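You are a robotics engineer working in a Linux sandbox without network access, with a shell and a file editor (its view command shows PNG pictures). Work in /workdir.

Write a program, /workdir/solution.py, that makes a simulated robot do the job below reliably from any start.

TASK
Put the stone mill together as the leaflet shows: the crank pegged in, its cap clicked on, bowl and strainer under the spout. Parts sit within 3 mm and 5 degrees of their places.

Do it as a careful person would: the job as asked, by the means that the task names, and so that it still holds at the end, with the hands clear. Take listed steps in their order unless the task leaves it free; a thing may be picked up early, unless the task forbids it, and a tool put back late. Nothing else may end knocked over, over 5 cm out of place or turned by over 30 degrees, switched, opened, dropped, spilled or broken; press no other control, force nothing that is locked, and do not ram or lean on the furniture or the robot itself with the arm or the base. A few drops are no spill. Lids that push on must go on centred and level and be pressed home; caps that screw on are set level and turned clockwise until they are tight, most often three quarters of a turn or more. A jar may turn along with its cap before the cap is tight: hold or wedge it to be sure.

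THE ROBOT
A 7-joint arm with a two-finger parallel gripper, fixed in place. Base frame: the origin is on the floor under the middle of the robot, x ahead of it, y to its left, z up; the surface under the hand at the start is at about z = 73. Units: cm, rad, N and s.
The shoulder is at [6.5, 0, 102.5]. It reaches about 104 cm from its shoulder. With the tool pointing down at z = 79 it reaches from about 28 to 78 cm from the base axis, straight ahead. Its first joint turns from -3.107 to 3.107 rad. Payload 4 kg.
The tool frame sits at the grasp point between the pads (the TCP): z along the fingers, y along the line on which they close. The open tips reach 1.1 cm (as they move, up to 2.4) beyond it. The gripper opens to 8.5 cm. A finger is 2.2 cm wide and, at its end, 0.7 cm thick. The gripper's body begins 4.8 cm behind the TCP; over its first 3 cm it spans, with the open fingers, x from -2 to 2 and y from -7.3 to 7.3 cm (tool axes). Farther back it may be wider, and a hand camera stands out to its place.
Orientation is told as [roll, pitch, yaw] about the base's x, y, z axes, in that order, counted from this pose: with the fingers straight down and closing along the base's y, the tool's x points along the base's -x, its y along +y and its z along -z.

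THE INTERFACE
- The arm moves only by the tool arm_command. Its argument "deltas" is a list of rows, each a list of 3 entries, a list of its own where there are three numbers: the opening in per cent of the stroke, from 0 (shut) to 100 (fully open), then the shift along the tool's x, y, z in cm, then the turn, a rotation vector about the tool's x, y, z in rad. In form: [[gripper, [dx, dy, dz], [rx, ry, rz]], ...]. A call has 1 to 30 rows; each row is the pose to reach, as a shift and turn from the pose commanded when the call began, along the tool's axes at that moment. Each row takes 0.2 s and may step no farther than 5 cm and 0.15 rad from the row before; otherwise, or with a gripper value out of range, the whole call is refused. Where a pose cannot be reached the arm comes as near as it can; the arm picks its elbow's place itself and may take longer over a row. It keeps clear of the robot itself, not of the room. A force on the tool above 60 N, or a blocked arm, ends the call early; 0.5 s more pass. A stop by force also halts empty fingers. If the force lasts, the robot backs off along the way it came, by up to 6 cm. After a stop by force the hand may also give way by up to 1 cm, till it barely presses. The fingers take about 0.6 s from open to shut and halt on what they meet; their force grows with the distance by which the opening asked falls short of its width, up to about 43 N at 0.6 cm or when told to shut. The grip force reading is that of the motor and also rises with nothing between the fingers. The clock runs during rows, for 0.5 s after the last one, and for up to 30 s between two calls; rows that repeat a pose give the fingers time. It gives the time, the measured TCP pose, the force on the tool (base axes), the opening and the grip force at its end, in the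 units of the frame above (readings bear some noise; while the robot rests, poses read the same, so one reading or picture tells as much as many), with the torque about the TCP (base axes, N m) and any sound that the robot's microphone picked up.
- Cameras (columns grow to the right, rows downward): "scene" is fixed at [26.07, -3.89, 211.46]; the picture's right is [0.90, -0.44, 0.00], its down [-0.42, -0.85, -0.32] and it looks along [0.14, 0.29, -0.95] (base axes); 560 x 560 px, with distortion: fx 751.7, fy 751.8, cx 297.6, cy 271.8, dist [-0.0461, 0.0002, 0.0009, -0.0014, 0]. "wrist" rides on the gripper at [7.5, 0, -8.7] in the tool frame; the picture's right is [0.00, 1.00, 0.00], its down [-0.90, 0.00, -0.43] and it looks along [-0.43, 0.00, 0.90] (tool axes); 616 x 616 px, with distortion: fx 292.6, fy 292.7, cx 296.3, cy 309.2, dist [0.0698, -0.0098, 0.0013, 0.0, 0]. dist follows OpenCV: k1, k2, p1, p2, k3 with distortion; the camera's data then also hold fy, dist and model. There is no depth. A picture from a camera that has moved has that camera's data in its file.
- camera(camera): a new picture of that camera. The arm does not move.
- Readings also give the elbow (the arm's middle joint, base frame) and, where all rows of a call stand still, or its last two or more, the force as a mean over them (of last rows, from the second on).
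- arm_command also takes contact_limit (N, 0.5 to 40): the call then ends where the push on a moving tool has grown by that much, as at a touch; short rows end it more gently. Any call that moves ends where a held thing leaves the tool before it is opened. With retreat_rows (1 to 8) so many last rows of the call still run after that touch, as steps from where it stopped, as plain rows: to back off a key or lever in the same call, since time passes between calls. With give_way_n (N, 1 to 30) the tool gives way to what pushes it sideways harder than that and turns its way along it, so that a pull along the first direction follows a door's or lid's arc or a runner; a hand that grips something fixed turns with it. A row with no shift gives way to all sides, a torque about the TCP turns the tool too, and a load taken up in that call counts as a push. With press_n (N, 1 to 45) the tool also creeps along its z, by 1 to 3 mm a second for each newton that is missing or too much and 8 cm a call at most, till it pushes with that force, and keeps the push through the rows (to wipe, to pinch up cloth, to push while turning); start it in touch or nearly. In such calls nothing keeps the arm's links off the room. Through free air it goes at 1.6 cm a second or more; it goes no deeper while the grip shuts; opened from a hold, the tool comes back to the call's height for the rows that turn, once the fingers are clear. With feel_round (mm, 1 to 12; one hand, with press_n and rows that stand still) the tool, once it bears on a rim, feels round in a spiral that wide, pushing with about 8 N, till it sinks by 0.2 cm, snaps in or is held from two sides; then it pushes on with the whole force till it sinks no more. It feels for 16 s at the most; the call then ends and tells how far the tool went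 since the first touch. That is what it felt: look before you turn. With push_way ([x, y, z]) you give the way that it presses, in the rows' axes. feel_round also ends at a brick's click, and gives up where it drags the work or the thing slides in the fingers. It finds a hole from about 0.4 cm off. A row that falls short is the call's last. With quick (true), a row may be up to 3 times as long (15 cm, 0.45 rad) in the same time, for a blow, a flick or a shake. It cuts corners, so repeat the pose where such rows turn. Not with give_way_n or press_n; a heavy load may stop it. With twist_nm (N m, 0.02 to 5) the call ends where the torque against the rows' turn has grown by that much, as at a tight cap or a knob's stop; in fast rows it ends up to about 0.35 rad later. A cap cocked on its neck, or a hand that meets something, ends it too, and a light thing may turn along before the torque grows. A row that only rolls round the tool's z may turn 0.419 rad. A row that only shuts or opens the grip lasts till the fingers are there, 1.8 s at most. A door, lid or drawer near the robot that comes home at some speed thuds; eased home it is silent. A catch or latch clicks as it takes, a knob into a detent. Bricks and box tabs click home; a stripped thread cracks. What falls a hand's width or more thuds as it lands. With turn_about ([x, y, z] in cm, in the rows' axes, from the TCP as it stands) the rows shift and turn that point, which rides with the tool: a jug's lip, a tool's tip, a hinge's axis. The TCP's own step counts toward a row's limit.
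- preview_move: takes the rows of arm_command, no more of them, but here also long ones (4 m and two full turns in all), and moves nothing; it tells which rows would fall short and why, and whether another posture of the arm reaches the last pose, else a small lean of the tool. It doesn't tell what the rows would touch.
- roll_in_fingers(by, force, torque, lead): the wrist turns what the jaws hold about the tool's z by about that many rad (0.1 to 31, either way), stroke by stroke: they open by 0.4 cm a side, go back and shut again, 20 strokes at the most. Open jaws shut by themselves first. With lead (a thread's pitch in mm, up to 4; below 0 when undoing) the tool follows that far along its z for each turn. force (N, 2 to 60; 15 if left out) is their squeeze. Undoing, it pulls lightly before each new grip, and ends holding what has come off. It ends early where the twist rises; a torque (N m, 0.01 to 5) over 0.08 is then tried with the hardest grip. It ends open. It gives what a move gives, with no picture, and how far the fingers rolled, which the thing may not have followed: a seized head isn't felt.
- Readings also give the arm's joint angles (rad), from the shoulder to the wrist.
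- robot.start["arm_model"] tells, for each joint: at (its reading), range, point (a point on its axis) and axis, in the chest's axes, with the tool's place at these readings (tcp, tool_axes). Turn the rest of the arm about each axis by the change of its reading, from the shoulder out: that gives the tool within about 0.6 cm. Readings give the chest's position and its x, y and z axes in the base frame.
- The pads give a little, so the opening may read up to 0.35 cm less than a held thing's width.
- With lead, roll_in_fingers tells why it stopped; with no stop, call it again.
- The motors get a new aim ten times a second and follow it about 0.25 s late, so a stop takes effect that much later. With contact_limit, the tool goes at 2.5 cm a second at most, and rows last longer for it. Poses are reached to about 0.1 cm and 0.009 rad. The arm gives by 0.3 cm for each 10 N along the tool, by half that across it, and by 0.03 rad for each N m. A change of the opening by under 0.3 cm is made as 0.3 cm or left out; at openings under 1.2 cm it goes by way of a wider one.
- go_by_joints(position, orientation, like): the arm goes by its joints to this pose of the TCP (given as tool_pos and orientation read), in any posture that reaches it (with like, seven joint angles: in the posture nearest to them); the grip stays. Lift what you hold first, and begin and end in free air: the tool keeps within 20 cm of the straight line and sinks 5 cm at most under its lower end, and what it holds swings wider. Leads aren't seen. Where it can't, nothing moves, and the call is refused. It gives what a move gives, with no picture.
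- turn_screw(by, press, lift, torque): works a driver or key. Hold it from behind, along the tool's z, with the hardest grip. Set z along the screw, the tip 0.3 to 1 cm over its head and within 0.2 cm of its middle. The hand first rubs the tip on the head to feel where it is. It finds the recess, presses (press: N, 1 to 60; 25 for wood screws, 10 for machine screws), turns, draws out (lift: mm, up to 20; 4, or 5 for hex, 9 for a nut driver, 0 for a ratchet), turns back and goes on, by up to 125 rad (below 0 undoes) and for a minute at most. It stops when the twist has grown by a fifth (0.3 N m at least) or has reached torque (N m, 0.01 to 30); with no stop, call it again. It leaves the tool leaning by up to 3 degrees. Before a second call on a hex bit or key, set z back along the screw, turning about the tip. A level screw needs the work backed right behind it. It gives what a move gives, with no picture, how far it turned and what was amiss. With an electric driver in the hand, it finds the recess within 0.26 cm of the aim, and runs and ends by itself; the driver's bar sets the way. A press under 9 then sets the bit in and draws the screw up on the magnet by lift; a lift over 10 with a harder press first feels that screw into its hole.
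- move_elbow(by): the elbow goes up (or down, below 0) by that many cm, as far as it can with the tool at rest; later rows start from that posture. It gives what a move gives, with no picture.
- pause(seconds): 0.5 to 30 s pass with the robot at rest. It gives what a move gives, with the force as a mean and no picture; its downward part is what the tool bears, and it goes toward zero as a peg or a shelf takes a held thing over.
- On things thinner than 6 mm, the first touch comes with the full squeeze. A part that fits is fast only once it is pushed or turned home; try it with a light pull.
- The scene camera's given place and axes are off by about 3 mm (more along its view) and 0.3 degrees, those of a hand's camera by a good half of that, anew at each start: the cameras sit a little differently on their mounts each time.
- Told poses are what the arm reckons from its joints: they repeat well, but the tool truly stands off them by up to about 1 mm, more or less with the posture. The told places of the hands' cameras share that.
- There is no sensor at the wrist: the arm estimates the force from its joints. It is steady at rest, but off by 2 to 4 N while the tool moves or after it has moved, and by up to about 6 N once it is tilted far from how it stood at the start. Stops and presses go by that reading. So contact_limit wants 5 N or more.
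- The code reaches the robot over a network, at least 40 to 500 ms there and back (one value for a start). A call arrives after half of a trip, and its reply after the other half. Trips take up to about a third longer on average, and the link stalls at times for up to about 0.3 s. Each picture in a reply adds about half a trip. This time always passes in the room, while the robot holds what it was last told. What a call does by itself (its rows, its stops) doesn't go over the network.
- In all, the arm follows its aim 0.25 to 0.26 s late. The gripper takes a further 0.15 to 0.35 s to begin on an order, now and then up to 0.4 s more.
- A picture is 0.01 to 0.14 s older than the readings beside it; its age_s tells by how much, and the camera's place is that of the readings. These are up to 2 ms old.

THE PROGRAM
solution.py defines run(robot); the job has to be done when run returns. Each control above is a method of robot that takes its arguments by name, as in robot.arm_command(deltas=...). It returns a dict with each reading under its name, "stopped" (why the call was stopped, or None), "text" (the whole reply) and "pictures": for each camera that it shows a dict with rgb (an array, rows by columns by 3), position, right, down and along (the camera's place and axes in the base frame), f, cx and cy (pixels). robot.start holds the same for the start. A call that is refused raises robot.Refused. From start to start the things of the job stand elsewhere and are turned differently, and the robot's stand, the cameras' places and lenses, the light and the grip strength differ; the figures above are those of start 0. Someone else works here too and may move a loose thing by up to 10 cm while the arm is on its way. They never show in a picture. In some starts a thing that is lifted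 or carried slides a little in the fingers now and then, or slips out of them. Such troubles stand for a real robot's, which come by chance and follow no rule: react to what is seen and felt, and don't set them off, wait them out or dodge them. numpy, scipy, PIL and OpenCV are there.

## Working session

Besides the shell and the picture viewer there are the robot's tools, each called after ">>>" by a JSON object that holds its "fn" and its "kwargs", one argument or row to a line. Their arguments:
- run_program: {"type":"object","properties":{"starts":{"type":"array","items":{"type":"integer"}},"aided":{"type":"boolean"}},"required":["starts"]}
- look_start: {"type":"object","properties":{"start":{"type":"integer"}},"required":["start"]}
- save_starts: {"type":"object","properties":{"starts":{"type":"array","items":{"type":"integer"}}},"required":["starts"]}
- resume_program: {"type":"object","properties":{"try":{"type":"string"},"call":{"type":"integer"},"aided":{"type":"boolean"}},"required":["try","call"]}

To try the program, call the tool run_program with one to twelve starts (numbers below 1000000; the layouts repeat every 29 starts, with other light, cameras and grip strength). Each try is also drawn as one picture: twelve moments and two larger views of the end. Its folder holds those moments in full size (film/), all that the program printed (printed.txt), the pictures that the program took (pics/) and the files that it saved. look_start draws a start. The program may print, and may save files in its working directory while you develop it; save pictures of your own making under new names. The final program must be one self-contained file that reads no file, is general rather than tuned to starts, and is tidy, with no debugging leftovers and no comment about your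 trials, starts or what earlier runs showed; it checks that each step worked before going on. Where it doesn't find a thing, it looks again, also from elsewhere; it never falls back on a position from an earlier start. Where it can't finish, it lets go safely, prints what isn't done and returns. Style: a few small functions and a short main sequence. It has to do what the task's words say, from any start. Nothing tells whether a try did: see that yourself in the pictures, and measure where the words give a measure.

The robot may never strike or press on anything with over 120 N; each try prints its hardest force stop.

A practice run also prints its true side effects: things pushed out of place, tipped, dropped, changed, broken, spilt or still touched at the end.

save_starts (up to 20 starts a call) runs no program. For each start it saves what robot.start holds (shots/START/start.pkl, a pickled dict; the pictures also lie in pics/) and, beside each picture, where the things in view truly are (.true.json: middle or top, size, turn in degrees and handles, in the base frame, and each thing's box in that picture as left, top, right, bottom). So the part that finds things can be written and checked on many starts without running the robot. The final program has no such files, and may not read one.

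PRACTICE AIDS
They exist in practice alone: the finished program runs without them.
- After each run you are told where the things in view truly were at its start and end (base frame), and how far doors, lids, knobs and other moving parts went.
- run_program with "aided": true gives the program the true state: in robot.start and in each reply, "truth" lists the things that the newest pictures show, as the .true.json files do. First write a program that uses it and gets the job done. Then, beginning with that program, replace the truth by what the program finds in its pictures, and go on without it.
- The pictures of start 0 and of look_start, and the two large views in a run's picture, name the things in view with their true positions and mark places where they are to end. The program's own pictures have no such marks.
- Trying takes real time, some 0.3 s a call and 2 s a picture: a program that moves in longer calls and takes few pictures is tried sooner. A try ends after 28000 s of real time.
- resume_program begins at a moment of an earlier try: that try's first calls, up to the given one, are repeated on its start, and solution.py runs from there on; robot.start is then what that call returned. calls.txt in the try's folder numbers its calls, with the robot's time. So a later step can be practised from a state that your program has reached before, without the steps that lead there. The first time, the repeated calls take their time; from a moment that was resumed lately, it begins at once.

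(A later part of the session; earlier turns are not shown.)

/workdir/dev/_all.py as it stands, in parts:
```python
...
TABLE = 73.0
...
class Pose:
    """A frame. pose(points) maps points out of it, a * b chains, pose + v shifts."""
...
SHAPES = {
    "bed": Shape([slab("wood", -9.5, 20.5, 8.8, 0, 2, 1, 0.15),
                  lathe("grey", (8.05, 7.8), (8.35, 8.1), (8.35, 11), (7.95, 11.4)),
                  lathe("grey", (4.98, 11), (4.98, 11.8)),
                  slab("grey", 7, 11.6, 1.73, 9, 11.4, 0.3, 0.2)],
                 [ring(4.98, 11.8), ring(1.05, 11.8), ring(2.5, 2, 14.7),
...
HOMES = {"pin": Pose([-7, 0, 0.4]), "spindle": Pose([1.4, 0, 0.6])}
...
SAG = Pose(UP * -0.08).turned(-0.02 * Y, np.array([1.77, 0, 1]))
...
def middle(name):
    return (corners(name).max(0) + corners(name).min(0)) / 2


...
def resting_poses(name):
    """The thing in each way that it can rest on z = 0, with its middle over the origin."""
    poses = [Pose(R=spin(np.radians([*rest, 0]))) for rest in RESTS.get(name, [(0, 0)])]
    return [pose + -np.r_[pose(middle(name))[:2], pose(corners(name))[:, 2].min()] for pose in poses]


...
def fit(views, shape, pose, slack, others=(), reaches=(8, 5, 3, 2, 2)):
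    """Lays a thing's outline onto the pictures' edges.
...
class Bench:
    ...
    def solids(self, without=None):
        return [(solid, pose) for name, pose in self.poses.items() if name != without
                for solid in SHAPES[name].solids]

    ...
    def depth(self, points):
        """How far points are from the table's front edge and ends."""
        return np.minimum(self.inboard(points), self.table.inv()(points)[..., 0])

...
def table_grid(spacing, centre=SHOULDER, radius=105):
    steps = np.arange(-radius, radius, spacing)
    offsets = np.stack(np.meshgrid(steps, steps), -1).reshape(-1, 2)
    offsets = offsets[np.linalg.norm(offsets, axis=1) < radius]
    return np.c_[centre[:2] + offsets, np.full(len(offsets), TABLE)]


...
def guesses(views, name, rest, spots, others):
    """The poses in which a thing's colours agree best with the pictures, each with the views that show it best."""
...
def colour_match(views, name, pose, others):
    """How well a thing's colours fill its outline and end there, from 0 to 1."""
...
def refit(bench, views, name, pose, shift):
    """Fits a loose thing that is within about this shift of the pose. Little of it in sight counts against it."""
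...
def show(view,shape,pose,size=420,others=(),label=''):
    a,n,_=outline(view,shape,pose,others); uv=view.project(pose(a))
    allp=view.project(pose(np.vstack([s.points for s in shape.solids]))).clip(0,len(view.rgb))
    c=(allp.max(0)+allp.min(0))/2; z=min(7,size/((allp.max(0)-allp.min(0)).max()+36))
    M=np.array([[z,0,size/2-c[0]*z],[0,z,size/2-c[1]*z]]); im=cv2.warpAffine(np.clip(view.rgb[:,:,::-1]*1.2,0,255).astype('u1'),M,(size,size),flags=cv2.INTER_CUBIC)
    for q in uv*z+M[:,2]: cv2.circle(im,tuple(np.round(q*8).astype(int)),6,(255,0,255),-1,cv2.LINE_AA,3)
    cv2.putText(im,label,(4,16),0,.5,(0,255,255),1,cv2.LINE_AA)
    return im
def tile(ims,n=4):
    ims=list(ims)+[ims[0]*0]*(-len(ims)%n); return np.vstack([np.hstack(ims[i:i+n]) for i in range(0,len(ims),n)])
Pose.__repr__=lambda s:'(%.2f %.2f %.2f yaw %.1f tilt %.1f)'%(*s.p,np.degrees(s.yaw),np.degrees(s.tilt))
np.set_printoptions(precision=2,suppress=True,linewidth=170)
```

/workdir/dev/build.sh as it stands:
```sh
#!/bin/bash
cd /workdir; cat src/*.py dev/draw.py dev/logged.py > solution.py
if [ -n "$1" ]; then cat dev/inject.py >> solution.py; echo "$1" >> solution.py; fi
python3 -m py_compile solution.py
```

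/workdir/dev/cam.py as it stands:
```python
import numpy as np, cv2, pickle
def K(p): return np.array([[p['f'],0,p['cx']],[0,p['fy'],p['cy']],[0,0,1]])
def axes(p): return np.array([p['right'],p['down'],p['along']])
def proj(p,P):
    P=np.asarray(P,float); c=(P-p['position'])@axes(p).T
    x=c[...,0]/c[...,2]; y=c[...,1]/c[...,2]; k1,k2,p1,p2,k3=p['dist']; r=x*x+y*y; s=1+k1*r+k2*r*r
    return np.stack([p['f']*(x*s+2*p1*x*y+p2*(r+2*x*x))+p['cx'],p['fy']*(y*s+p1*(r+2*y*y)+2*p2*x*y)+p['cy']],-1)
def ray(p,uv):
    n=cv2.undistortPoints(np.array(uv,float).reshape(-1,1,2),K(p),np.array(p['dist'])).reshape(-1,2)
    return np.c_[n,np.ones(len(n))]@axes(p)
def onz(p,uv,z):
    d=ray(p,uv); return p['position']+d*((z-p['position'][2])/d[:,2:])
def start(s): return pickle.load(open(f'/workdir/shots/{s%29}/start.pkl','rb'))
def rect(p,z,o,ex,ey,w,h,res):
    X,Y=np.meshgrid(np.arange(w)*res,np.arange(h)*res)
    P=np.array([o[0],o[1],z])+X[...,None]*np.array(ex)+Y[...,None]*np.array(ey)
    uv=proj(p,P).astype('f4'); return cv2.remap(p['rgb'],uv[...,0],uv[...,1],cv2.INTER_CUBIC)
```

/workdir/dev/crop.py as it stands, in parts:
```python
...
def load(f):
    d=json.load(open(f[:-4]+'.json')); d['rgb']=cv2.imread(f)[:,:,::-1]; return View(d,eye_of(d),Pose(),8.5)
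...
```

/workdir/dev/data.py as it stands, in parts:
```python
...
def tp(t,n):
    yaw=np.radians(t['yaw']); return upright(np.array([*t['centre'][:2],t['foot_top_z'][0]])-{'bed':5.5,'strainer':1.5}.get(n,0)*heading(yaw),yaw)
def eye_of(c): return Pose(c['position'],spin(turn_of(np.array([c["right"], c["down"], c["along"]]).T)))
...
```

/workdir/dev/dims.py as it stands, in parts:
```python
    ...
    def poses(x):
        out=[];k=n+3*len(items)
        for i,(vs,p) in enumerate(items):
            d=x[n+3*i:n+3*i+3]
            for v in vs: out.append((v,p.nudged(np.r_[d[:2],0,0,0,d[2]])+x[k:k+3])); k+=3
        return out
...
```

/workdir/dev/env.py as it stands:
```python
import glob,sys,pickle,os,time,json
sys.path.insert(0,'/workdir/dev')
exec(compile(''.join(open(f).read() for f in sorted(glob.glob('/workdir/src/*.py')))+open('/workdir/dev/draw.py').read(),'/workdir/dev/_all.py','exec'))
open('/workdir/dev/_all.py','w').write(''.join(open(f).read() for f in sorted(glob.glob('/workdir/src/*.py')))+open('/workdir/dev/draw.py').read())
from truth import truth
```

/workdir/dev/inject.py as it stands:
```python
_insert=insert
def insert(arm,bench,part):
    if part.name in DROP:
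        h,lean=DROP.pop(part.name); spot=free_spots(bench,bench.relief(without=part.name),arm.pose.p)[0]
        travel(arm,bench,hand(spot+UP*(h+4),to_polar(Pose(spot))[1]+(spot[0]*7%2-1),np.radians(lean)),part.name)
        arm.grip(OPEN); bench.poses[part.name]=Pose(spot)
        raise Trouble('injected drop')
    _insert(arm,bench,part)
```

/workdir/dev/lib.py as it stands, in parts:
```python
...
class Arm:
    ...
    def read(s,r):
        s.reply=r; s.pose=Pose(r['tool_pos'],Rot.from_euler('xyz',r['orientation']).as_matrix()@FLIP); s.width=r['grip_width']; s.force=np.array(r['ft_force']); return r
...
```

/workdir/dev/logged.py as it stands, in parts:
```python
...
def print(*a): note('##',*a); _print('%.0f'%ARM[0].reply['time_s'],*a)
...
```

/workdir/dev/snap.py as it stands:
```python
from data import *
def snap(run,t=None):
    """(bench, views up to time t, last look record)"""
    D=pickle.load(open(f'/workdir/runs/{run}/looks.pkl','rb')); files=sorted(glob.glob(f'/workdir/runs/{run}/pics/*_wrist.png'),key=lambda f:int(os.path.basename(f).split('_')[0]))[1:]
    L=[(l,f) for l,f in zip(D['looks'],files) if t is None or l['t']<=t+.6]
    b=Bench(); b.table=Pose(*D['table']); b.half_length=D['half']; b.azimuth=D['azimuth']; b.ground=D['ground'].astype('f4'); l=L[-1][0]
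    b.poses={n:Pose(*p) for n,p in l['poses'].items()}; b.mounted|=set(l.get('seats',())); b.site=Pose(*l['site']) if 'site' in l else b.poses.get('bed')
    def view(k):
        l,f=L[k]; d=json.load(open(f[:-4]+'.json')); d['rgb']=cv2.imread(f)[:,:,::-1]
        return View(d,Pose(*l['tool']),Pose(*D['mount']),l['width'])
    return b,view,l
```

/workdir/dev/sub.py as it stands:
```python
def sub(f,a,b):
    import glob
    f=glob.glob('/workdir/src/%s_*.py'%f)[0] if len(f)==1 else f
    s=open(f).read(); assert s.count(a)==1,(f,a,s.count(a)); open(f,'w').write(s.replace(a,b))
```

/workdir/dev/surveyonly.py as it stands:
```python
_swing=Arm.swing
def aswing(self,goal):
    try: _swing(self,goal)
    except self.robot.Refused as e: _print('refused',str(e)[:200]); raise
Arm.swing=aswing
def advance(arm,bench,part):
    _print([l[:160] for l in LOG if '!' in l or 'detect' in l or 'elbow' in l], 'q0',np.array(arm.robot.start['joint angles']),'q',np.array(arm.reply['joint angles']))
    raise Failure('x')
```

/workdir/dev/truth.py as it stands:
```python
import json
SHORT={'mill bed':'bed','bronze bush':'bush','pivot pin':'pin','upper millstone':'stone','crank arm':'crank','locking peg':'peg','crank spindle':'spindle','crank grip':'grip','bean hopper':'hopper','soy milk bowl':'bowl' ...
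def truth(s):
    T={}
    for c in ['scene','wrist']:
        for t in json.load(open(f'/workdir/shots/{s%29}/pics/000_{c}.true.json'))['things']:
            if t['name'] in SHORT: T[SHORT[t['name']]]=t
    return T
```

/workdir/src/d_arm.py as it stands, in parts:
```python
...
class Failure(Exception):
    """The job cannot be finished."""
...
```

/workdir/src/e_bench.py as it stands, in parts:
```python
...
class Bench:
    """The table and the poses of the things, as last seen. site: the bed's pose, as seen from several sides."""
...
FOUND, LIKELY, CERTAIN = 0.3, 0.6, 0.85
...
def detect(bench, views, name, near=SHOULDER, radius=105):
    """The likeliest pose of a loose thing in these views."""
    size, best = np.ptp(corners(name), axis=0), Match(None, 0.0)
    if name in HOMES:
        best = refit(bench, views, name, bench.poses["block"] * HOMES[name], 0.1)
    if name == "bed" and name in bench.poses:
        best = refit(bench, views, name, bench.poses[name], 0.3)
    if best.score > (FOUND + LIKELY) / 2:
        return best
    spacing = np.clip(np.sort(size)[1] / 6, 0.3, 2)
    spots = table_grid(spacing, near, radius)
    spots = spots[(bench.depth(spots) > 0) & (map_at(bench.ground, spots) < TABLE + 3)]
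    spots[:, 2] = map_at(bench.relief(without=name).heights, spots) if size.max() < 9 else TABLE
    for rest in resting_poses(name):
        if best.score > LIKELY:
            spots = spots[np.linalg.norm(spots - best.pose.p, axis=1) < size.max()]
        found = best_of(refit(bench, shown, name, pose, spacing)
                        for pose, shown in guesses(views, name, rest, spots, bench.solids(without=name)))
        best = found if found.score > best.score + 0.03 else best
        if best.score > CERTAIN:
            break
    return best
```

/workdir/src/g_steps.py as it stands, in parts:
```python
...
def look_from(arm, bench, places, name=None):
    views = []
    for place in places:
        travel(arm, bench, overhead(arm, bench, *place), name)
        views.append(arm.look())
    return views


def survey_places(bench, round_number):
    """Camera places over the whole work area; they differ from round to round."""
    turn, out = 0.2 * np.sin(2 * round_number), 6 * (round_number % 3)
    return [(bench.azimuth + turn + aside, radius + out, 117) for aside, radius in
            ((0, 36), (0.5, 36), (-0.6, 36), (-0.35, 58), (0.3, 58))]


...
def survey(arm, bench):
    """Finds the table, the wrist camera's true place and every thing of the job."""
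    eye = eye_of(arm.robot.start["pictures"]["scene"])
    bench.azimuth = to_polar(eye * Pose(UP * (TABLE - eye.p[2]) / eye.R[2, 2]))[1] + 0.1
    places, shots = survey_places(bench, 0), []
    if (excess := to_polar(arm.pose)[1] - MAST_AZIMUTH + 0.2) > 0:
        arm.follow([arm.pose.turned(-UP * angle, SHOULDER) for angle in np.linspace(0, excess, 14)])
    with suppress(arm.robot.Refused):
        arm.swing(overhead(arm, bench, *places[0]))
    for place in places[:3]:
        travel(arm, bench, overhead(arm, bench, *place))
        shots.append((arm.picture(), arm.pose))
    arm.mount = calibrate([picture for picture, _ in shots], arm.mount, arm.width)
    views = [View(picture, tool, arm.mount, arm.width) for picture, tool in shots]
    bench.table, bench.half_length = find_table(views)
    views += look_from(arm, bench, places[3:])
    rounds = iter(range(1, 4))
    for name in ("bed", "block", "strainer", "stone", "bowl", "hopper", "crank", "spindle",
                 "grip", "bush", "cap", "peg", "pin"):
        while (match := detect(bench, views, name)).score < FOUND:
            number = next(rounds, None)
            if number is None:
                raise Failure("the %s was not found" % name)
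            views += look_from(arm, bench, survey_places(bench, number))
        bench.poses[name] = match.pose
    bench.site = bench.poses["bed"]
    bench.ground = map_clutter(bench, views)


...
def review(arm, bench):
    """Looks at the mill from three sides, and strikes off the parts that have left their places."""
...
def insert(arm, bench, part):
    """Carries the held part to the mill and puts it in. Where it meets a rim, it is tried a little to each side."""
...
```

```bash
cd /workdir && cat dev/data.py; cat > /tmp/v.py <<'EOF'
import sys; sys.path.insert(0,'/workdir/dev')
from snap import *
ims=[]
for run in ('024_start8','024_start13'):
    b,view,l=snap(run); V=[view(k) for k in range(5)]
    D=pickle.load(open(f'/workdir/runs/{run}/looks.pkl','rb')); b.poses={n:Pose(*p) for n,p in D['poses'].items() if n in ('bed','block','strainer','stone','bowl')}
    T=tp(l['true']['hopper'],'hopper'); oth=b.solids()
    for v in V:
        p,s=fit([v],SHAPES['hopper'],T,[.1,.1,.05,0,0,0],oth)
        ims.append(show(v,SHAPES['hopper'],p,330,oth,'%.2f %.2f'%(s,colour_match([v],'hopper',p,oth))))
    b.ground[:]=TABLE
    spots=table_grid(.9); spots=spots[b.depth(spots)>0]
    for rest in resting_poses('hopper'):
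        for g,sh in guesses(V,'hopper',rest,spots,oth): m=refit(b,sh,'hopper',g,.9); print(run,g,m.pose,'%.2f'%m.score,[V.index(s) for s in sh])
cv2.imwrite('/tmp/v.png',tile(ims,5))
EOF
cd dev; python3 /tmp/v.py
```

```text
from env import *
from cam import start
from truth import SHORT
NOMINAL_MOUNT = Pose([7.54, 0, -8.82], [[0, -0.903, -0.4297], [1, 0, 0], [0, -0.4297, 0.903]])
def tp(t,n):
    yaw=np.radians(t['yaw']); return upright(np.array([*t['centre'][:2],t['foot_top_z'][0]])-{'bed':5.5,'strainer':1.5}.get(n,0)*heading(yaw),yaw)
def eye_of(c): return Pose(c['position'],spin(turn_of(np.array([c["right"], c["down"], c["along"]]).T)))
def survey_data(s):
    L=pickle.load(open(f'/workdir/runs/008_start{s}/log.pkl','rb')); w=L[0][1]; m=calibrate([l[0] for l in L[:3]],NOMINAL_MOUNT,w)
    T={n:tp(t,n) for n,t in truth(s).items() if n in SHAPES}
    for l in L[:5]:
        for t in l[6] or []:
            n=SHORT.get(t['name'])
            if n in SHAPES: T[n]=tp(t,n)
    return [View(l[0],eye_of(l[0])*NOMINAL_MOUNT.inv(),m,w) for l in L],T
024_start8 (32.40 -12.30 73.00 yaw 0.0 tilt 0.0) (31.91 -12.27 73.01 yaw 0.0 tilt 0.3) 0.14 [0, 2, 3]
024_start8 (28.80 -11.40 73.00 yaw 0.0 tilt 0.0) (29.14 -11.86 73.00 yaw -0.0 tilt 0.4) 0.14 [0, 2, 3]
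024_start8 (30.60 -12.30 73.00 yaw 0.0 tilt 0.0) (30.72 -12.16 73.00 yaw -0.0 tilt 0.4) 0.15 [2, 0, 1]
024_start8 (31.50 10.20 73.00 yaw 0.0 tilt 0.0) (31.42 10.02 72.99 yaw -0.0 tilt 0.5) 0.65 [1, 0, 4]
024_start8 (30.60 -11.93 73.46 yaw -22.5 tilt 25.0) (30.55 -11.90 73.45 yaw -22.7 tilt 25.1) 0.15 [0, 2, 3]
024_start8 (34.20 -13.57 73.46 yaw 157.5 tilt 25.0) (33.64 -13.23 73.42 yaw 155.4 tilt 23.1) 0.19 [0, 2, 3]
024_start8 (31.50 -13.57 73.46 yaw 22.5 tilt 25.0) (32.08 -12.97 73.05 yaw 22.5 tilt 0.3) 0.20 [2, 0, 3]
024_start8 (31.57 -12.30 73.46 yaw 180.0 tilt 25.0) (31.93 -12.37 73.45 yaw -178.4 tilt 24.5) 0.22 [2, 0, 3]
024_start8 (29.56 -11.50 73.99 yaw -22.5 tilt 66.0) (29.48 -11.81 73.98 yaw -25.5 tilt 65.2) 0.35 [0, 2, 3]
024_start8 (25.80 -11.40 73.99 yaw 0.0 tilt 66.0) (26.49 -11.54 74.03 yaw 5.0 tilt 67.1) 0.13 [0, 2, 1]
024_start8 (34.34 -14.00 73.99 yaw 157.5 tilt 66.0) (34.15 -13.32 74.00 yaw 160.7 tilt 66.2) 0.15 [2, 0, 3]
024_start8 (27.76 -11.50 73.99 yaw -22.5 tilt 66.0) (27.61 -11.73 73.98 yaw -22.7 tilt 66.0) 0.26 [2, 0, 3]
024_start8 (26.50 -12.30 75.56 yaw 0.0 tilt 88.0) (26.49 -11.68 75.57 yaw 3.0 tilt 88.4) 0.14 [2, 0, 4]
024_start8 (34.70 -12.30 75.56 yaw 180.0 tilt 88.0) (34.50 -12.94 75.55 yaw -178.8 tilt 87.6) 0.25 [0, 2, 3]
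024_start8 (34.52 -14.08 75.56 yaw 157.5 tilt 88.0) (34.61 -13.38 75.56 yaw 154.4 tilt 88.0) 0.18 [2, 0, 3]
024_start8 (31.52 -10.18 75.56 yaw -67.5 tilt 88.0) (30.53 -10.40 75.56 yaw -64.9 tilt 87.9) 0.19 [2, 0, 3]
024_start8 (32.40 -12.30 77.60 yaw 180.0 tilt 180.0) (32.04 -12.06 77.60 yaw -180.0 tilt 179.8) 0.16 [0, 3, 2]
024_start8 (29.70 -12.30 77.60 yaw 180.0 tilt 180.0) (29.48 -13.35 77.60 yaw 179.9 tilt 179.6) 0.19 [2, 0, 4]
024_start8 (27.90 -11.40 77.60 yaw 180.0 tilt 180.0) (28.24 -10.97 77.60 yaw -180.0 tilt 179.9) 0.08 [0, 2, 4]
024_start8 (33.30 -14.10 77.60 yaw 180.0 tilt 180.0) (31.73 -13.88 77.60 yaw -180.0 tilt 179.1) 0.19 [3, 2, 0]
024_start13 (44.10 17.40 73.00 yaw 0.0 tilt 0.0) (43.23 17.46 73.02 yaw -0.1 tilt 0.6) 0.12 [2, 3, 0]
024_start13 (42.30 16.50 73.00 yaw 0.0 tilt 0.0) (41.64 16.87 72.99 yaw -0.0 tilt 0.3) 0.14 [3, 2, 0]
024_start13 (42.30 18.30 73.00 yaw 0.0 tilt 0.0) (42.08 18.70 73.00 yaw -0.2 tilt 0.3) 0.12 [1, 0, 4]
024_start13 (40.50 15.60 73.00 yaw 0.0 tilt 0.0) (40.21 16.11 73.00 yaw -0.1 tilt 0.5) 0.14 [0, 3, 2]
024_start13 (41.61 15.81 73.46 yaw 45.0 tilt 25.0) (41.22 16.26 73.46 yaw 43.5 tilt 24.8) 0.12 [2, 3, 0]
024_start13 (45.00 17.77 73.46 yaw -157.5 tilt 25.0) (44.54 18.60 73.47 yaw -156.1 tilt 26.7) 0.12 [2, 3, 0]
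024_start13 (42.23 17.40 73.46 yaw 0.0 tilt 25.0) (42.80 17.70 73.06 yaw -0.0 tilt 0.3) 0.11 [2, 3, 0]
024_start13 (29.33 20.10 73.46 yaw -67.5 tilt 25.0) (30.41 18.43 73.00 yaw -67.7 tilt 0.1) 0.99 [0, 1, 4]
024_start13 (38.56 14.80 73.99 yaw 22.5 tilt 66.0) (39.03 14.55 74.05 yaw 18.7 tilt 67.8) 0.14 [0, 2, 3]
024_start13 (44.24 17.30 73.99 yaw -157.5 tilt 66.0) (44.14 17.64 74.00 yaw -162.0 tilt 66.1) 0.18 [2, 3, 0]
024_start13 (41.26 16.60 73.99 yaw 22.5 tilt 66.0) (41.27 16.50 73.89 yaw 14.6 tilt 62.7) 0.20 [2, 3, 0]
024_start13 (44.90 20.24 73.99 yaw -112.5 tilt 66.0) (45.06 19.56 73.95 yaw -112.3 tilt 65.4) 0.14 [2, 3, 0]
024_start13 (45.73 19.03 75.56 yaw -135.0 tilt 88.0) (45.35 19.09 75.55 yaw -127.5 tilt 88.1) 0.17 [2, 3, 0]
024_start13 (41.08 16.52 75.56 yaw 22.5 tilt 88.0) (41.30 16.33 75.51 yaw 18.5 tilt 86.7) 0.23 [3, 2, 0]
024_start13 (38.87 13.97 75.56 yaw 45.0 tilt 88.0) (38.63 14.27 75.60 yaw 49.3 tilt 88.7) 0.18 [2, 0, 3]
024_start13 (40.67 14.87 75.56 yaw 45.0 tilt 88.0) (40.25 15.00 75.66 yaw -78.8 tilt 90.1) 0.22 [3, 2, 0]
024_start13 (44.10 18.30 77.60 yaw 180.0 tilt 180.0) (43.71 17.87 77.61 yaw -179.9 tilt 179.8) 0.20 [1, 2, 0]
024_start13 (40.50 15.60 77.60 yaw 180.0 tilt 180.0) (40.61 15.82 77.61 yaw -179.9 tilt 179.8) 0.24 [2, 0, 1]
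024_start13 (42.30 17.40 77.60 yaw 180.0 tilt 180.0) (41.60 17.66 77.60 yaw 180.0 tilt 179.7) 0.11 [0, 2, 3]
024_start13 (28.80 18.30 77.60 yaw 180.0 tilt 180.0) (29.97 18.32 77.60 yaw -180.0 tilt 179.4) 0.35 [0, 1, 2]
```

View /tmp/v.png

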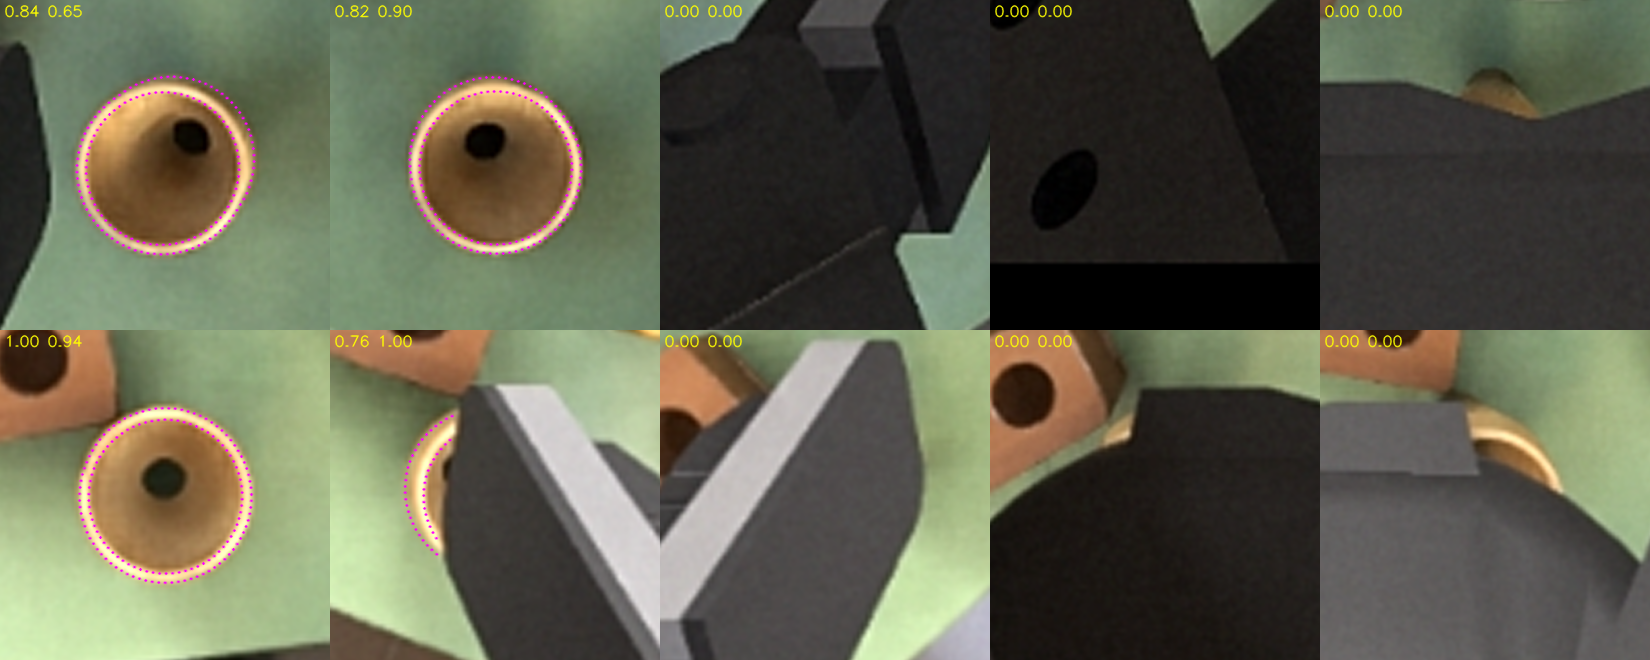

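```bash
cd /workdir && cat > /tmp/e6.py <<'EOF'
import sys; sys.path.insert(0,'/workdir/dev')
from sub import sub
sub('g','''    rounds = iter(range(1, 4))
    for name in ("bed", "block", "strainer", "stone", "bowl", "hopper", "crank", "spindle",
                 "grip", "bush", "cap", "peg", "pin"):
        while (match := detect(bench, views, name)).score < FOUND:
            number = next(rounds, None)
            if number is None:
                raise Failure("the %s was not found" % name)
            views += look_from(arm, bench, survey_places(bench, number))
        bench.poses[name] = match.pose
''','''    for number, least in enumerate((LIKELY, (LIKELY + FOUND) / 2, FOUND, FOUND)):
        if number:
            views += look_from(arm, bench, survey_places(bench, number))
        if not (missing := detect_all(bench, views, least)):
            break
    else:
        raise Failure("these were not found: " + ", ".join(missing))
''')
sub('e','''    if name in HOMES:
''','''    if name in HOMES and "block" in bench.poses:
''')
s=open('/workdir/src/e_bench.py').read().rstrip('\n')+'''


def detect_all(bench, views, least):
    """Notes the things that match this well, the plainest cases first. Returns the names of the others."""
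    names = ("bed", "block", "strainer", "stone", "bowl", "crank", "hopper", "spindle", "grip", "bush", "cap", "peg", "pin")
    for needed in (CERTAIN, least):
        for name in names:
            if name not in bench.poses and (match := detect(bench, views, name)).score > needed:
                bench.poses[name] = match.pose
    return [name for name in names if name not in bench.poses]


'''
open('/workdir/src/e_bench.py','w').write(s)
EOF
python3 /tmp/e6.py; cat > dev/t15.py <<'EOF'
from snap import *
import env
for run in sys.argv[1:]:
    D=pickle.load(open(f'/workdir/runs/{run}/looks.pkl','rb'))
    b0,view,l=snap(run,40); V=[view(k) for k in range(5)]; T={n:tp(t,n) for n,t in D['looks'][4]['true'].items() if n in SHAPES}
    b=Bench(); b.table,b.half_length=b0.table,b0.half_length; S={}; t0=time.time()
    G=detect_all.__globals__; d0=G['detect']
    def d(b,V,n,*a): m=d0(b,V,n,*a); S[n]=m; return m
    G['detect']=d; miss=detect_all(b,V,LIKELY); G['detect']=d0
    print(run,'%.0fs'%(time.time()-t0),miss,['%s %.2f t%.0f e%.2f'%(n,m.score,np.degrees(m.pose.tilt),np.linalg.norm(m.pose(middle(n))-D['looks'][4]['true'][n]['centre']) if n in T else -1) for n,m in S.items() if m.pose and (m.score<.7 or m.pose.tilt>.05 or n in T and np.linalg.norm(m.pose(middle(n))-D['looks'][4]['true'][n]['centre'])>.4)])
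EOF
cd dev; R=$(cd ../runs; ls -d 018_* 019_* 024_*); A=$(echo $R | cut -d' ' -f1-10); B=$(echo $R | cut -d' ' -f11-); (timeout 570 python3 t15.py $A > /tmp/a.txt 2>&1 & timeout 570 python3 t15.py $B > /tmp/b.txt 2>&1; wait; cat /tmp/a.txt /tmp/b.txt)
```

```text
018_start31 28s [] []
018_start34 31s [] []
018_start38 21s ['pin'] ['pin 0.58 t0 e0.16']
019_start58 30s [] []
019_start62 38s [] []
019_start64 25s [] []
019_start65 30s [] []
019_start66 35s [] ['pin 0.70 t0 e0.17']
019_start68 38s [] []
024_start13 35s [] []
024_start2 27s [] []
024_start21 40s [] []
024_start27 25s [] []
024_start40 32s [] []
024_start44 50s [] ['spindle 0.85 t0 e0.64']
024_start5 32s [] []
024_start56 33s [] []
024_start57 30s [] []
024_start8 43s [] ['hopper 0.74 t20 e0.56']
```

```bash
cd /workdir && cat > /tmp/e7.py <<'EOF'
import sys; sys.path.insert(0,'/workdir/dev')
from sub import sub
sub('e','''    """Notes the things that match this well, the plainest cases first. Returns the names of the others."""''','''    """Notes the things that match this well and returns the names of the others. Each that is found helps with the rest."""''')
sub('e','''    for needed in (CERTAIN, least):
        for name in names:
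            if name not in bench.poses and (match := detect(bench, views, name)).score > needed:
                bench.poses[name] = match.pose
''','''    for name in 2 * names:
        if name not in bench.poses and (match := detect(bench, views, name)).score > least:
            bench.poses[name] = match.pose
''')
EOF
python3 /tmp/e7.py; dev/build.sh
```

```text
(no output)
```

>>> {"fn": "run_program", "kwargs": {
  "starts": [40,42,43,44,45,46,47,48],
  "aided": true
}}

```text
start 40: the program ran to its end; ended at 554 s after 278 calls; force stops 0; side effects: none; picture: runs/025_start40/film.png
truly, at the start (base frame, cm): mill bed middle [50.6, 45.7, 78.9], turned -35.0 degrees; bronze bush middle [33.7, 36.3, 74.1], turned -29.0 degrees; pivot pin middle [18.2, 51.5, 75.6], turned -45.0 degrees; upper millstone middle [29.3, 59.9, 75.7], turned -135.0 degrees; crank arm middle [9.6, 49.9, 74.0], turned -63.0 degrees; locking peg middle [23.9, 36.6, 75.1], turned 131.0 degrees; crank spindle middle [24.2, 45.5, 77.7], turned -45.0 degrees; crank grip middle [37.1, 31.1, 75.5], turned 77.0 degrees; bean hopper middle [11.7, 59.3, 75.6], turned -38.0 degrees; soy milk bowl middle [74.1, 22.4, 75.1], turned -8.0 degrees; strainer middle [57.2, 15.6, 74.4], turned -138.0 degrees; spindle cap middle [24.8, 53.4, 73.7], turned 135.0 degrees; peg block middle [23.2, 46.5, 74.2], turned -45.0 degrees; red cake box right lid wing middle [1.9, 62.6, 73.1], turned to 0.0 degrees (shut 90.0, open 0.0); red cake box lid flap middle [14.9, 63.3, 73.1], turned to 0.0 degrees (shut 90.0, open 0.0); red cake box right back ear middle [-6.6, 68.8, 73.1], turned to 0.0 degrees (shut 90.0, open 0.0)
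truly, at the end (base frame, cm): mill bed middle [50.6, 45.7, 78.9], turned -35.0 degrees; upper millstone middle [46.1, 48.8, 87.5], turned -35.0 degrees; crank arm middle [40.6, 52.7, 87.9], turned -34.0 degrees; locking peg middle [43.3, 50.9, 89.4], turned 137.0 degrees; crank grip middle [38.0, 54.4, 91.8], turned 113.0 degrees; bean hopper middle [48.3, 47.2, 91.3], turned -70.0 degrees; soy milk bowl middle [58.0, 40.5, 76.6], turned 66.0 degrees; strainer middle [59.2, 39.7, 78.2], turned -35.0 degrees; spindle cap middle [38.0, 54.5, 95.2], turned 118.0 degrees; peg block middle [23.1, 46.5, 74.2], turned -45.0 degrees; red cake box lid flap middle [14.9, 63.3, 73.2], turned to -0.1 degrees (shut 90.0, open 0.0); mill leaflet middle [73.2, 59.9, 86.3], turned -46.0 degrees
truly, parts that move: red cake box right lid wing turns from 90 (shut) to 0 (open) degrees: 0 at the start, 0 to 0 on the way, 0 at the end; red cake box lid flap turns from 90 (shut) to 0 (open) degrees: 0 at the start, -0.1 to 0 on the way, -0.1 at the end; red cake box right back ear turns from 90 (shut) to 0 (open) degrees: 0 at the start, 0 to 0 on the way, 0 at the end; red cake box lid turns from 90 (shut) to 0 (open) degrees: -0 at the start, -0 to -0 on the way, 0 at the end; red cake box left lid wing turns from 90 (shut) to 0 (open) degrees: 0 at the start, 0 to 0 on the way, 0 at the end
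553 The mill is put together.

start 42: the program ran to its end; ended at 543 s after 263 calls; force stops 0; side effects: none; picture: runs/025_start42/film.png
truly, at the start (base frame, cm): mill bed middle [55.3, 29.9, 78.9], turned -49.0 degrees; bronze bush middle [38.1, 21.0, 74.1], turned -6.0 degrees; pivot pin middle [21.1, 33.5, 75.6], turned -43.0 degrees; upper millstone middle [43.6, 52.9, 75.7], turned -102.0 degrees; crank arm middle [41.8, 16.7, 74.0], turned -145.0 degrees; locking peg middle [28.5, 43.8, 75.1], turned -101.0 degrees; crank spindle middle [27.2, 27.7, 77.7], turned -43.0 degrees; crank grip middle [14.0, 30.9, 75.5], turned -155.0 degrees; bean hopper middle [30.2, 18.3, 75.3], turned 73.0 degrees; soy milk bowl middle [71.3, 2.5, 75.1], turned -41.0 degrees; strainer middle [52.0, 1.1, 74.4], turned 66.0 degrees; spindle cap middle [30.2, 35.1, 73.7], turned 73.0 degrees; peg block middle [26.2, 28.7, 74.2], turned -43.0 degrees; red cake box lid flap middle [20.5, 43.6, 73.1], turned to 0.0 degrees (shut 90.0, open 0.0); red cake box lid middle [13.7, 50.4, 73.1], turned to 0.0 degrees (shut 90.0, open 0.0); red cake box right lid wing middle [7.5, 43.7, 73.1], turned to 0.0 degrees (shut 90.0, open 0.0)
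truly, at the end (base frame, cm): mill bed middle [55.3, 29.9, 78.9], turned -49.0 degrees; upper millstone middle [51.6, 34.0, 87.5], turned -50.0 degrees; crank arm middle [47.2, 39.1, 87.9], turned -48.0 degrees; locking peg middle [49.4, 36.7, 89.4], turned -117.0 degrees; crank spindle middle [45.2, 41.4, 91.1], turned -58.0 degrees; crank grip middle [45.2, 41.3, 91.8], turned 169.0 degrees; bean hopper middle [53.4, 31.9, 91.3], turned 80.0 degrees; soy milk bowl middle [61.2, 22.8, 76.6], turned 33.0 degrees; strainer middle [62.2, 21.6, 78.2], turned -49.0 degrees; spindle cap middle [45.2, 41.4, 95.2], turned 73.0 degrees; peg block middle [26.2, 28.6, 74.2], turned -43.0 degrees; red cake box lid flap middle [20.5, 43.6, 73.1], turned to 0.0 degrees (shut 90.0, open 0.0); mill leaflet middle [76.8, 42.0, 86.3], turned -37.0 degrees; red cake box lid middle [13.7, 50.4, 73.1], turned to 0.0 degrees (shut 90.0, open 0.0); red cake box left lid wing middle [20.3, 56.6, 73.1], turned to 0.0 degrees (shut 90.0, open 0.0); red cake box right lid wing middle [7.5, 43.7, 73.1], turned to 0.0 degrees (shut 90.0, open 0.0)
truly, parts that move: red cake box lid flap turns from 90 (shut) to 0 (open) degrees: 0 at the start, 0 to 0 on the way, 0 at the end; red cake box lid turns from 90 (shut) to 0 (open) degrees: 0 at the start, 0 to 0 on the way, 0 at the end; red cake box right lid wing turns from 90 (shut) to 0 (open) degrees: 0 at the start, 0 to 0 on the way, 0 at the end; red cake box left lid wing turns from 90 (shut) to 0 (open) degrees: 0 at the start, 0 to 0 on the way, 0 at the end
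542 The mill is put together.

start 43: the program ran to its end; ended at 531 s after 277 calls; force stops 0; side effects: none; picture: runs/025_start43/film.png
truly, at the start (base frame, cm): mill bed middle [49.1, 37.9, 78.9], turned -43.0 degrees; bronze bush middle [42.2, 22.3, 74.1], turned 178.0 degrees; pivot pin middle [26.6, 35.7, 75.6], turned -42.0 degrees; upper millstone middle [31.5, 56.1, 75.7], turned -121.0 degrees; crank arm middle [41.2, 12.2, 74.0], turned -100.0 degrees; locking peg middle [25.1, 27.8, 75.1], turned 166.0 degrees; crank spindle middle [32.8, 30.1, 77.7], turned -42.0 degrees; crank grip middle [44.6, 0.8, 75.5], turned 46.0 degrees; bean hopper middle [22.1, 21.2, 75.3], turned -148.0 degrees; soy milk bowl middle [71.0, 5.6, 75.1], turned -52.0 degrees; strainer middle [55.7, -0.6, 74.4], turned 58.0 degrees; spindle cap middle [18.3, 33.6, 73.7], turned -137.0 degrees; peg block middle [31.8, 31.0, 74.2], turned -42.0 degrees; red cake box lid flap middle [16.9, 47.1, 73.1], turned to 0.0 degrees (shut 90.0, open 0.0); red cake box right lid wing middle [3.9, 47.3, 73.1], turned to 0.0 degrees (shut 90.0, open 0.0); red cake box lid middle [10.1, 53.9, 73.1], turned to 0.0 degrees (shut 90.0, open 0.0)
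truly, at the end (base frame, cm): mill bed middle [49.1, 37.9, 78.9], turned -43.0 degrees; upper millstone middle [45.1, 41.7, 87.5], turned -43.0 degrees; crank arm middle [40.2, 46.3, 87.9], turned -44.0 degrees; locking peg middle [42.6, 44.1, 89.4], turned 160.0 degrees; crank grip middle [38.1, 48.4, 91.8], turned 124.0 degrees; bean hopper middle [47.1, 39.8, 91.3], turned -157.0 degrees; soy milk bowl middle [56.1, 31.6, 76.6], turned 50.0 degrees; strainer middle [57.2, 30.6, 78.2], turned -42.0 degrees; spindle cap middle [38.0, 48.5, 95.2], turned -146.0 degrees; peg block middle [32.2, 30.8, 74.2], turned -42.0 degrees; red cake box lid flap middle [16.9, 47.1, 73.1], turned to 0.0 degrees (shut 90.0, open 0.0); red cake box lid middle [10.1, 53.9, 73.1], turned to 0.0 degrees (shut 90.0, open 0.0); red cake box left lid wing middle [16.8, 60.1, 73.1], turned to 0.0 degrees (shut 90.0, open 0.0); red cake box right lid wing middle [3.9, 47.3, 73.1], turned to 0.0 degrees (shut 90.0, open 0.0); yellow mooncake middle [22.6, 69.7, 74.9], turned 6.0 degrees
truly, parts that move: red cake box lid flap turns from 90 (shut) to 0 (open) degrees: 0 at the start, 0 to 0 on the way, 0 at the end; red cake box right lid wing turns from 90 (shut) to 0 (open) degrees: 0 at the start, 0 to 0 on the way, 0 at the end; red cake box lid turns from 90 (shut) to 0 (open) degrees: 0 at the start, 0 to 0 on the way, 0 at the end; red cake box left lid wing turns from 90 (shut) to 0 (open) degrees: 0 at the start, 0 to 0 on the way, 0 at the end
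531 The mill is put together.

start 44: the program ran to its end; ended at 440 s after 187 calls; force stops 0; side effects: none; picture: runs/025_start44/film.png
truly, at the start (base frame, cm): mill bed middle [48.8, 37.9, 78.9], turned -51.0 degrees; bronze bush middle [16.8, 35.4, 74.1], turned 137.0 degrees; pivot pin middle [21.7, 42.8, 75.6], turned -49.0 degrees; upper millstone middle [36.7, 64.7, 75.7], turned 168.0 degrees; crank arm middle [35.2, 24.7, 74.0], turned -176.0 degrees; locking peg middle [27.8, 45.4, 75.1], turned -46.0 degrees; crank spindle middle [27.2, 36.4, 77.7], turned -49.0 degrees; crank grip middle [40.6, 12.9, 75.5], turned 121.0 degrees; bean hopper middle [5.6, 47.3, 75.6], turned 165.0 degrees; soy milk bowl middle [72.2, 17.4, 75.1], turned -65.0 degrees; strainer middle [61.1, 8.0, 74.4], turned -48.0 degrees; spindle cap middle [31.4, 52.8, 73.7], turned 57.0 degrees; red cake box lid flap middle [9.5, 50.7, 73.1], turned to -0.0 degrees (shut 90.0, open 0.0); red cake box right lid wing middle [-3.3, 53.2, 73.1], turned to 0.0 degrees (shut 90.0, open 0.0); red cake box lid middle [4.0, 58.6, 73.1], turned to -0.0 degrees (shut 90.0, open 0.0); peg block middle [26.3, 37.5, 74.2], turned -49.0 degrees
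truly, at the end (base frame, cm): mill bed middle [48.8, 37.9, 78.9], turned -51.0 degrees; bronze bush middle [45.3, 42.1, 84.5], turned 103.0 degrees; pivot pin middle [45.3, 42.1, 85.6], turned -64.0 degrees; upper millstone middle [23.4, 51.0, 75.7], turned 170.0 degrees; crank arm middle [35.2, 24.7, 74.0], turned -176.0 degrees; locking peg middle [27.8, 45.4, 75.1], turned -46.0 degrees; crank spindle middle [27.2, 36.4, 77.7], turned -49.0 degrees; crank grip middle [40.6, 12.9, 75.5], turned 121.0 degrees; bean hopper middle [5.6, 47.3, 75.6], turned 165.0 degrees; soy milk bowl middle [72.2, 17.4, 75.1], turned -65.0 degrees; strainer middle [61.1, 8.0, 74.4], turned -48.0 degrees; spindle cap middle [31.4, 52.8, 73.7], turned 57.0 degrees; peg block middle [26.3, 37.5, 74.2], turned -49.0 degrees; red cake box lid flap middle [9.5, 50.7, 73.1], turned to -0.0 degrees (shut 90.0, open 0.0)
truly, parts that move: red cake box lid flap turns from 90 (shut) to 0 (open) degrees: -0 at the start, -0 to -0 on the way, -0 at the end; red cake box right lid wing turns from 90 (shut) to 0 (open) degrees: 0 at the start, 0 to 0 on the way, 0 at the end; red cake box lid turns from 90 (shut) to 0 (open) degrees: -0 at the start, -0 to -0 on the way, -0 at the end; red cake box left lid wing turns from 90 (shut) to 0 (open) degrees: 0 at the start, 0 to 0 on the way, 0 at the end
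223 stone: the fingers cannot get at it
258 stone: the fingers cannot get at it
293 stone: the fingers cannot get at it
327 stone: the fingers cannot get at it
362 stone: the fingers cannot get at it
398 stone: the fingers cannot get at it
433 stone: the fingers cannot get at it
440 Stopped, as the stone could not be put in its place. Not done: stone, crank, peg, spindle, grip, cap, hopper, bowl, strainer.

start 45: the program ran to its end; ended at 492 s after 265 calls; force stops 0; side effects: none; picture: runs/025_start45/film.png
truly, at the start (base frame, cm): mill bed middle [45.4, 36.8, 78.9], turned -35.0 degrees; bronze bush middle [35.1, 18.9, 74.1], turned -44.0 degrees; pivot pin middle [12.2, 44.6, 75.6], turned -48.0 degrees; upper millstone middle [28.2, 55.0, 75.7], turned 36.0 degrees; crank arm middle [28.3, 27.7, 74.0], turned -158.0 degrees; locking peg middle [27.2, 66.1, 75.1], turned 35.0 degrees; crank spindle middle [17.9, 38.4, 77.7], turned -48.0 degrees; crank grip middle [29.4, 18.4, 75.5], turned -88.0 degrees; bean hopper middle [16.7, 46.8, 75.3], turned 43.0 degrees; soy milk bowl middle [57.9, 9.4, 75.1], turned -30.0 degrees; strainer middle [48.4, 0.3, 74.4], turned -48.0 degrees; spindle cap middle [41.9, 18.1, 73.7], turned -55.0 degrees
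truly, at the end (base frame, cm): mill bed middle [45.4, 36.8, 78.9], turned -35.0 degrees; upper millstone middle [40.9, 40.1, 87.5], turned -35.0 degrees; crank arm middle [35.4, 44.1, 87.9], turned -37.0 degrees; locking peg middle [37.9, 42.1, 89.4], turned 7.0 degrees; crank grip middle [32.9, 46.0, 91.8], turned -91.0 degrees; bean hopper middle [43.1, 38.6, 91.3], turned 17.0 degrees; soy milk bowl middle [52.9, 31.8, 76.6], turned 60.0 degrees; strainer middle [54.2, 31.0, 78.2], turned -35.0 degrees; spindle cap middle [32.8, 46.0, 95.2], turned 1.0 degrees; peg block middle [16.9, 39.4, 74.2], turned -48.0 degrees; red cake box lid flap middle [9.9, 54.2, 73.1], turned to 0.0 degrees (shut 90.0, open 0.0)
truly, parts that move: red cake box lid flap turns from 90 (shut) to 0 (open) degrees: 0 at the start, 0 to 0 on the way, 0 at the end; red cake box left lid wing turns from 90 (shut) to 0 (open) degrees: 0 at the start, 0 to 0 on the way, 0 at the end; red cake box right lid wing turns from 90 (shut) to 0 (open) degrees: 0 at the start, 0 to 0 on the way, 0 at the end; red cake box lid turns from 90 (shut) to 0 (open) degrees: 0 at the start, 0 to 0 on the way, 0 at the end
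492 The mill is put together.

start 46: the program ran to its end; ended at 689 s after 312 calls; force stops 0; side effects: none; picture: runs/025_start46/film.png
truly, at the start (base frame, cm): mill bed middle [48.2, 42.1, 78.9], turned -53.0 degrees; bronze bush middle [7.5, 42.7, 74.1], turned -71.0 degrees; pivot pin middle [13.9, 49.4, 75.6], turned -58.0 degrees; upper millstone middle [24.9, 57.1, 75.7], turned -108.0 degrees; crank arm middle [40.1, 26.8, 74.0], turned -51.0 degrees; locking peg middle [37.7, 65.1, 75.1], turned 133.0 degrees; crank spindle middle [18.4, 42.3, 77.7], turned -58.0 degrees; crank grip middle [35.6, 20.8, 75.5], turned -27.0 degrees; bean hopper middle [30.5, 35.2, 75.3], turned -71.0 degrees; soy milk bowl middle [69.0, 27.1, 75.1], turned -79.0 degrees; strainer middle [55.1, 9.1, 74.4], turned -63.0 degrees; spindle cap middle [59.4, 21.4, 73.7], turned -150.0 degrees; peg block middle [17.7, 43.4, 74.2], turned -58.0 degrees; red cake box lid flap middle [13.4, 57.7, 73.1], turned to 0.0 degrees (shut 90.0, open 0.0)
truly, at the end (base frame, cm): mill bed middle [48.2, 42.1, 78.9], turned -53.0 degrees; upper millstone middle [44.9, 46.5, 87.5], turned -54.0 degrees; crank arm middle [40.9, 51.9, 87.9], turned -54.0 degrees; locking peg middle [42.8, 49.3, 89.4], turned 115.0 degrees; crank spindle middle [39.1, 54.3, 91.1], turned -72.0 degrees; crank grip middle [39.1, 54.4, 91.8], turned 18.0 degrees; bean hopper middle [46.5, 44.2, 91.3], turned -96.0 degrees; soy milk bowl middle [53.9, 34.6, 76.6], turned -52.0 degrees; strainer middle [54.9, 33.4, 78.2], turned -53.0 degrees; spindle cap middle [39.1, 54.4, 95.2], turned -118.0 degrees; peg block middle [17.7, 43.4, 74.2], turned -58.0 degrees; red cake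 box lid flap middle [13.4, 57.7, 73.1], turned to 0.0 degrees (shut 90.0, open 0.0); mill leaflet middle [58.2, 66.2, 86.3], turned -49.0 degrees
truly, parts that move: red cake box lid flap turns from 90 (shut) to 0 (open) degrees: 0 at the start, 0 to 0 on the way, 0 at the end; red cake box left lid wing turns from 90 (shut) to 0 (open) degrees: 0 at the start, 0 to 0 on the way, 0 at the end; red cake box right lid wing turns from 90 (shut) to 0 (open) degrees: 0 at the start, 0 to 0 on the way, 0 at the end; red cake box lid turns from 90 (shut) to 0 (open) degrees: 0 at the start, 0 to 0 on the way, 0 at the end
590 strainer: it is not where it was
688 The mill is put together.

start 47: the program ran to its end; ended at 911 s after 305 calls; force stops 0; side effects: none; picture: runs/025_start47/film.png
truly, at the start (base frame, cm): mill bed middle [43.3, 50.8, 78.9], turned -56.0 degrees; bronze bush middle [25.2, 45.8, 74.1], turned -151.0 degrees; pivot pin middle [11.2, 51.5, 75.6], turned -45.0 degrees; upper millstone middle [26.6, 70.2, 75.7], turned -62.0 degrees; crank arm middle [38.0, 31.0, 74.0], turned 160.0 degrees; locking peg middle [11.2, 45.6, 75.1], turned -32.0 degrees; crank spindle middle [17.1, 45.5, 77.7], turned -45.0 degrees; crank grip middle [57.5, 27.3, 75.5], turned -44.0 degrees; bean hopper middle [13.8, 37.5, 75.3], turned -108.0 degrees; soy milk bowl middle [68.1, 32.7, 75.1], turned 108.0 degrees; strainer middle [49.4, 15.6, 74.4], turned 80.0 degrees; spindle cap middle [27.1, 33.2, 73.7], turned 150.0 degrees; peg block middle [16.1, 46.5, 74.2], turned -45.0 degrees
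truly, at the end (base frame, cm): mill bed middle [43.3, 50.8, 78.9], turned -56.0 degrees; bronze bush middle [40.3, 55.3, 84.5], turned -176.0 degrees; pivot pin middle [11.2, 51.5, 75.6], turned -45.0 degrees; upper millstone middle [26.6, 70.2, 75.7], turned -62.0 degrees; crank arm middle [38.0, 31.0, 74.0], turned 160.0 degrees; locking peg middle [11.2, 45.6, 75.1], turned -32.0 degrees; crank spindle middle [17.1, 45.5, 77.7], turned -45.0 degrees; crank grip middle [57.5, 27.3, 75.5], turned -44.0 degrees; bean hopper middle [13.8, 37.5, 75.3], turned -108.0 degrees; soy milk bowl middle [68.1, 32.7, 75.1], turned 108.0 degrees; strainer middle [49.4, 15.6, 74.4], turned 80.0 degrees; spindle cap middle [27.1, 33.2, 73.7], turned 150.0 degrees; peg block middle [16.1, 46.5, 74.2], turned -45.0 degrees; red cake box lid flap middle [9.9, 61.2, 73.1], turned to 0.0 degrees (shut 90.0, open 0.0); mill leaflet middle [63.9, 64.1, 86.3], turned -41.0 degrees; red cake box lid middle [3.1, 68.1, 73.1], turned to 0.0 degrees (shut 90.0, open 0.0)
truly, parts that move: red cake box lid flap turns from 90 (shut) to 0 (open) degrees: 0 at the start, 0 to 0 on the way, 0 at the end; red cake box left lid wing turns from 90 (shut) to 0 (open) degrees: 0 at the start, 0 to 0 on the way, 0 at the end; red cake box lid turns from 90 (shut) to 0 (open) degrees: 0 at the start, 0 to 0 on the way, 0 at the end; red cake box right lid wing turns from 90 (shut) to 0 (open) degrees: 0 at the start, 0 to 0 on the way, 0 at the end
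143 pin: the fingers cannot get at it
219 pin: the fingers cannot get at it
296 pin: the fingers cannot get at it
374 pin: the fingers cannot get at it
453 pin: the fingers cannot get at it
532 pin: the fingers cannot get at it
606 pin: the fingers cannot get at it
679 pin: the fingers cannot get at it
752 pin: the fingers cannot get at it
831 pin: the fingers cannot get at it
910 Stopped, as the pin could not be put in its place. Not done: pin, stone, crank, peg, spindle, grip, cap, hopper, bowl, strainer.

start 48: the program ran to its end; ended at 542 s after 283 calls; force stops 0; side effects: none; picture: runs/025_start48/film.png
truly, at the start (base frame, cm): mill bed middle [58.2, 41.8, 78.9], turned -44.0 degrees; bronze bush middle [50.1, 27.4, 74.1], turned 119.0 degrees; pivot pin middle [21.2, 50.9, 75.6], turned -45.0 degrees; upper millstone middle [34.2, 66.3, 75.7], turned -38.0 degrees; crank arm middle [28.9, 34.2, 74.0], turned -53.0 degrees; locking peg middle [39.2, 33.2, 75.1], turned 166.0 degrees; crank spindle middle [27.2, 45.0, 77.7], turned -45.0 degrees; crank grip middle [36.7, 46.3, 75.5], turned 159.0 degrees; bean hopper middle [39.9, 21.1, 75.3], turned 38.0 degrees; soy milk bowl middle [77.3, 26.8, 75.1], turned 23.0 degrees; strainer middle [52.5, 13.8, 74.4], turned 49.0 degrees; spindle cap middle [36.6, 54.2, 73.7], turned -106.0 degrees; peg block middle [26.2, 46.0, 74.2], turned -45.0 degrees
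truly, at the end (base frame, cm): mill bed middle [58.2, 41.8, 78.9], turned -44.0 degrees; upper millstone middle [54.3, 45.6, 87.5], turned -44.0 degrees; crank arm middle [49.4, 50.3, 87.9], turned -43.0 degrees; locking peg middle [51.7, 48.1, 89.4], turned 167.0 degrees; crank grip middle [47.1, 52.4, 91.8], turned 174.0 degrees; bean hopper middle [56.2, 43.8, 91.3], turned 45.0 degrees; soy milk bowl middle [64.7, 35.5, 76.6], turned 123.0 degrees; strainer middle [65.8, 34.5, 78.2], turned -44.0 degrees; spindle cap middle [47.1, 52.4, 95.2], turned -115.0 degrees; peg block middle [26.1, 46.0, 74.2], turned -45.0 degrees; mill leaflet middle [64.1, 70.2, 86.3], turned -43.0 degrees; red cake box lid flap middle [17.0, 61.2, 73.1], turned to 0.0 degrees (shut 90.0, open 0.0)
truly, parts that move: red cake box lid flap turns from 90 (shut) to 0 (open) degrees: 0 at the start, 0 to 0 on the way, 0 at the end; red cake box lid turns from 90 (shut) to 0 (open) degrees: 0 at the start, 0 to 0 on the way, 0 at the end; red cake box left lid wing turns from 90 (shut) to 0 (open) degrees: 0 at the start, 0 to 0 on the way, 0 at the end; red cake box right lid wing turns from 90 (shut) to 0 (open) degrees: 0 at the start, 0 to 0 on the way, 0 at the end
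542 The mill is put together.
```

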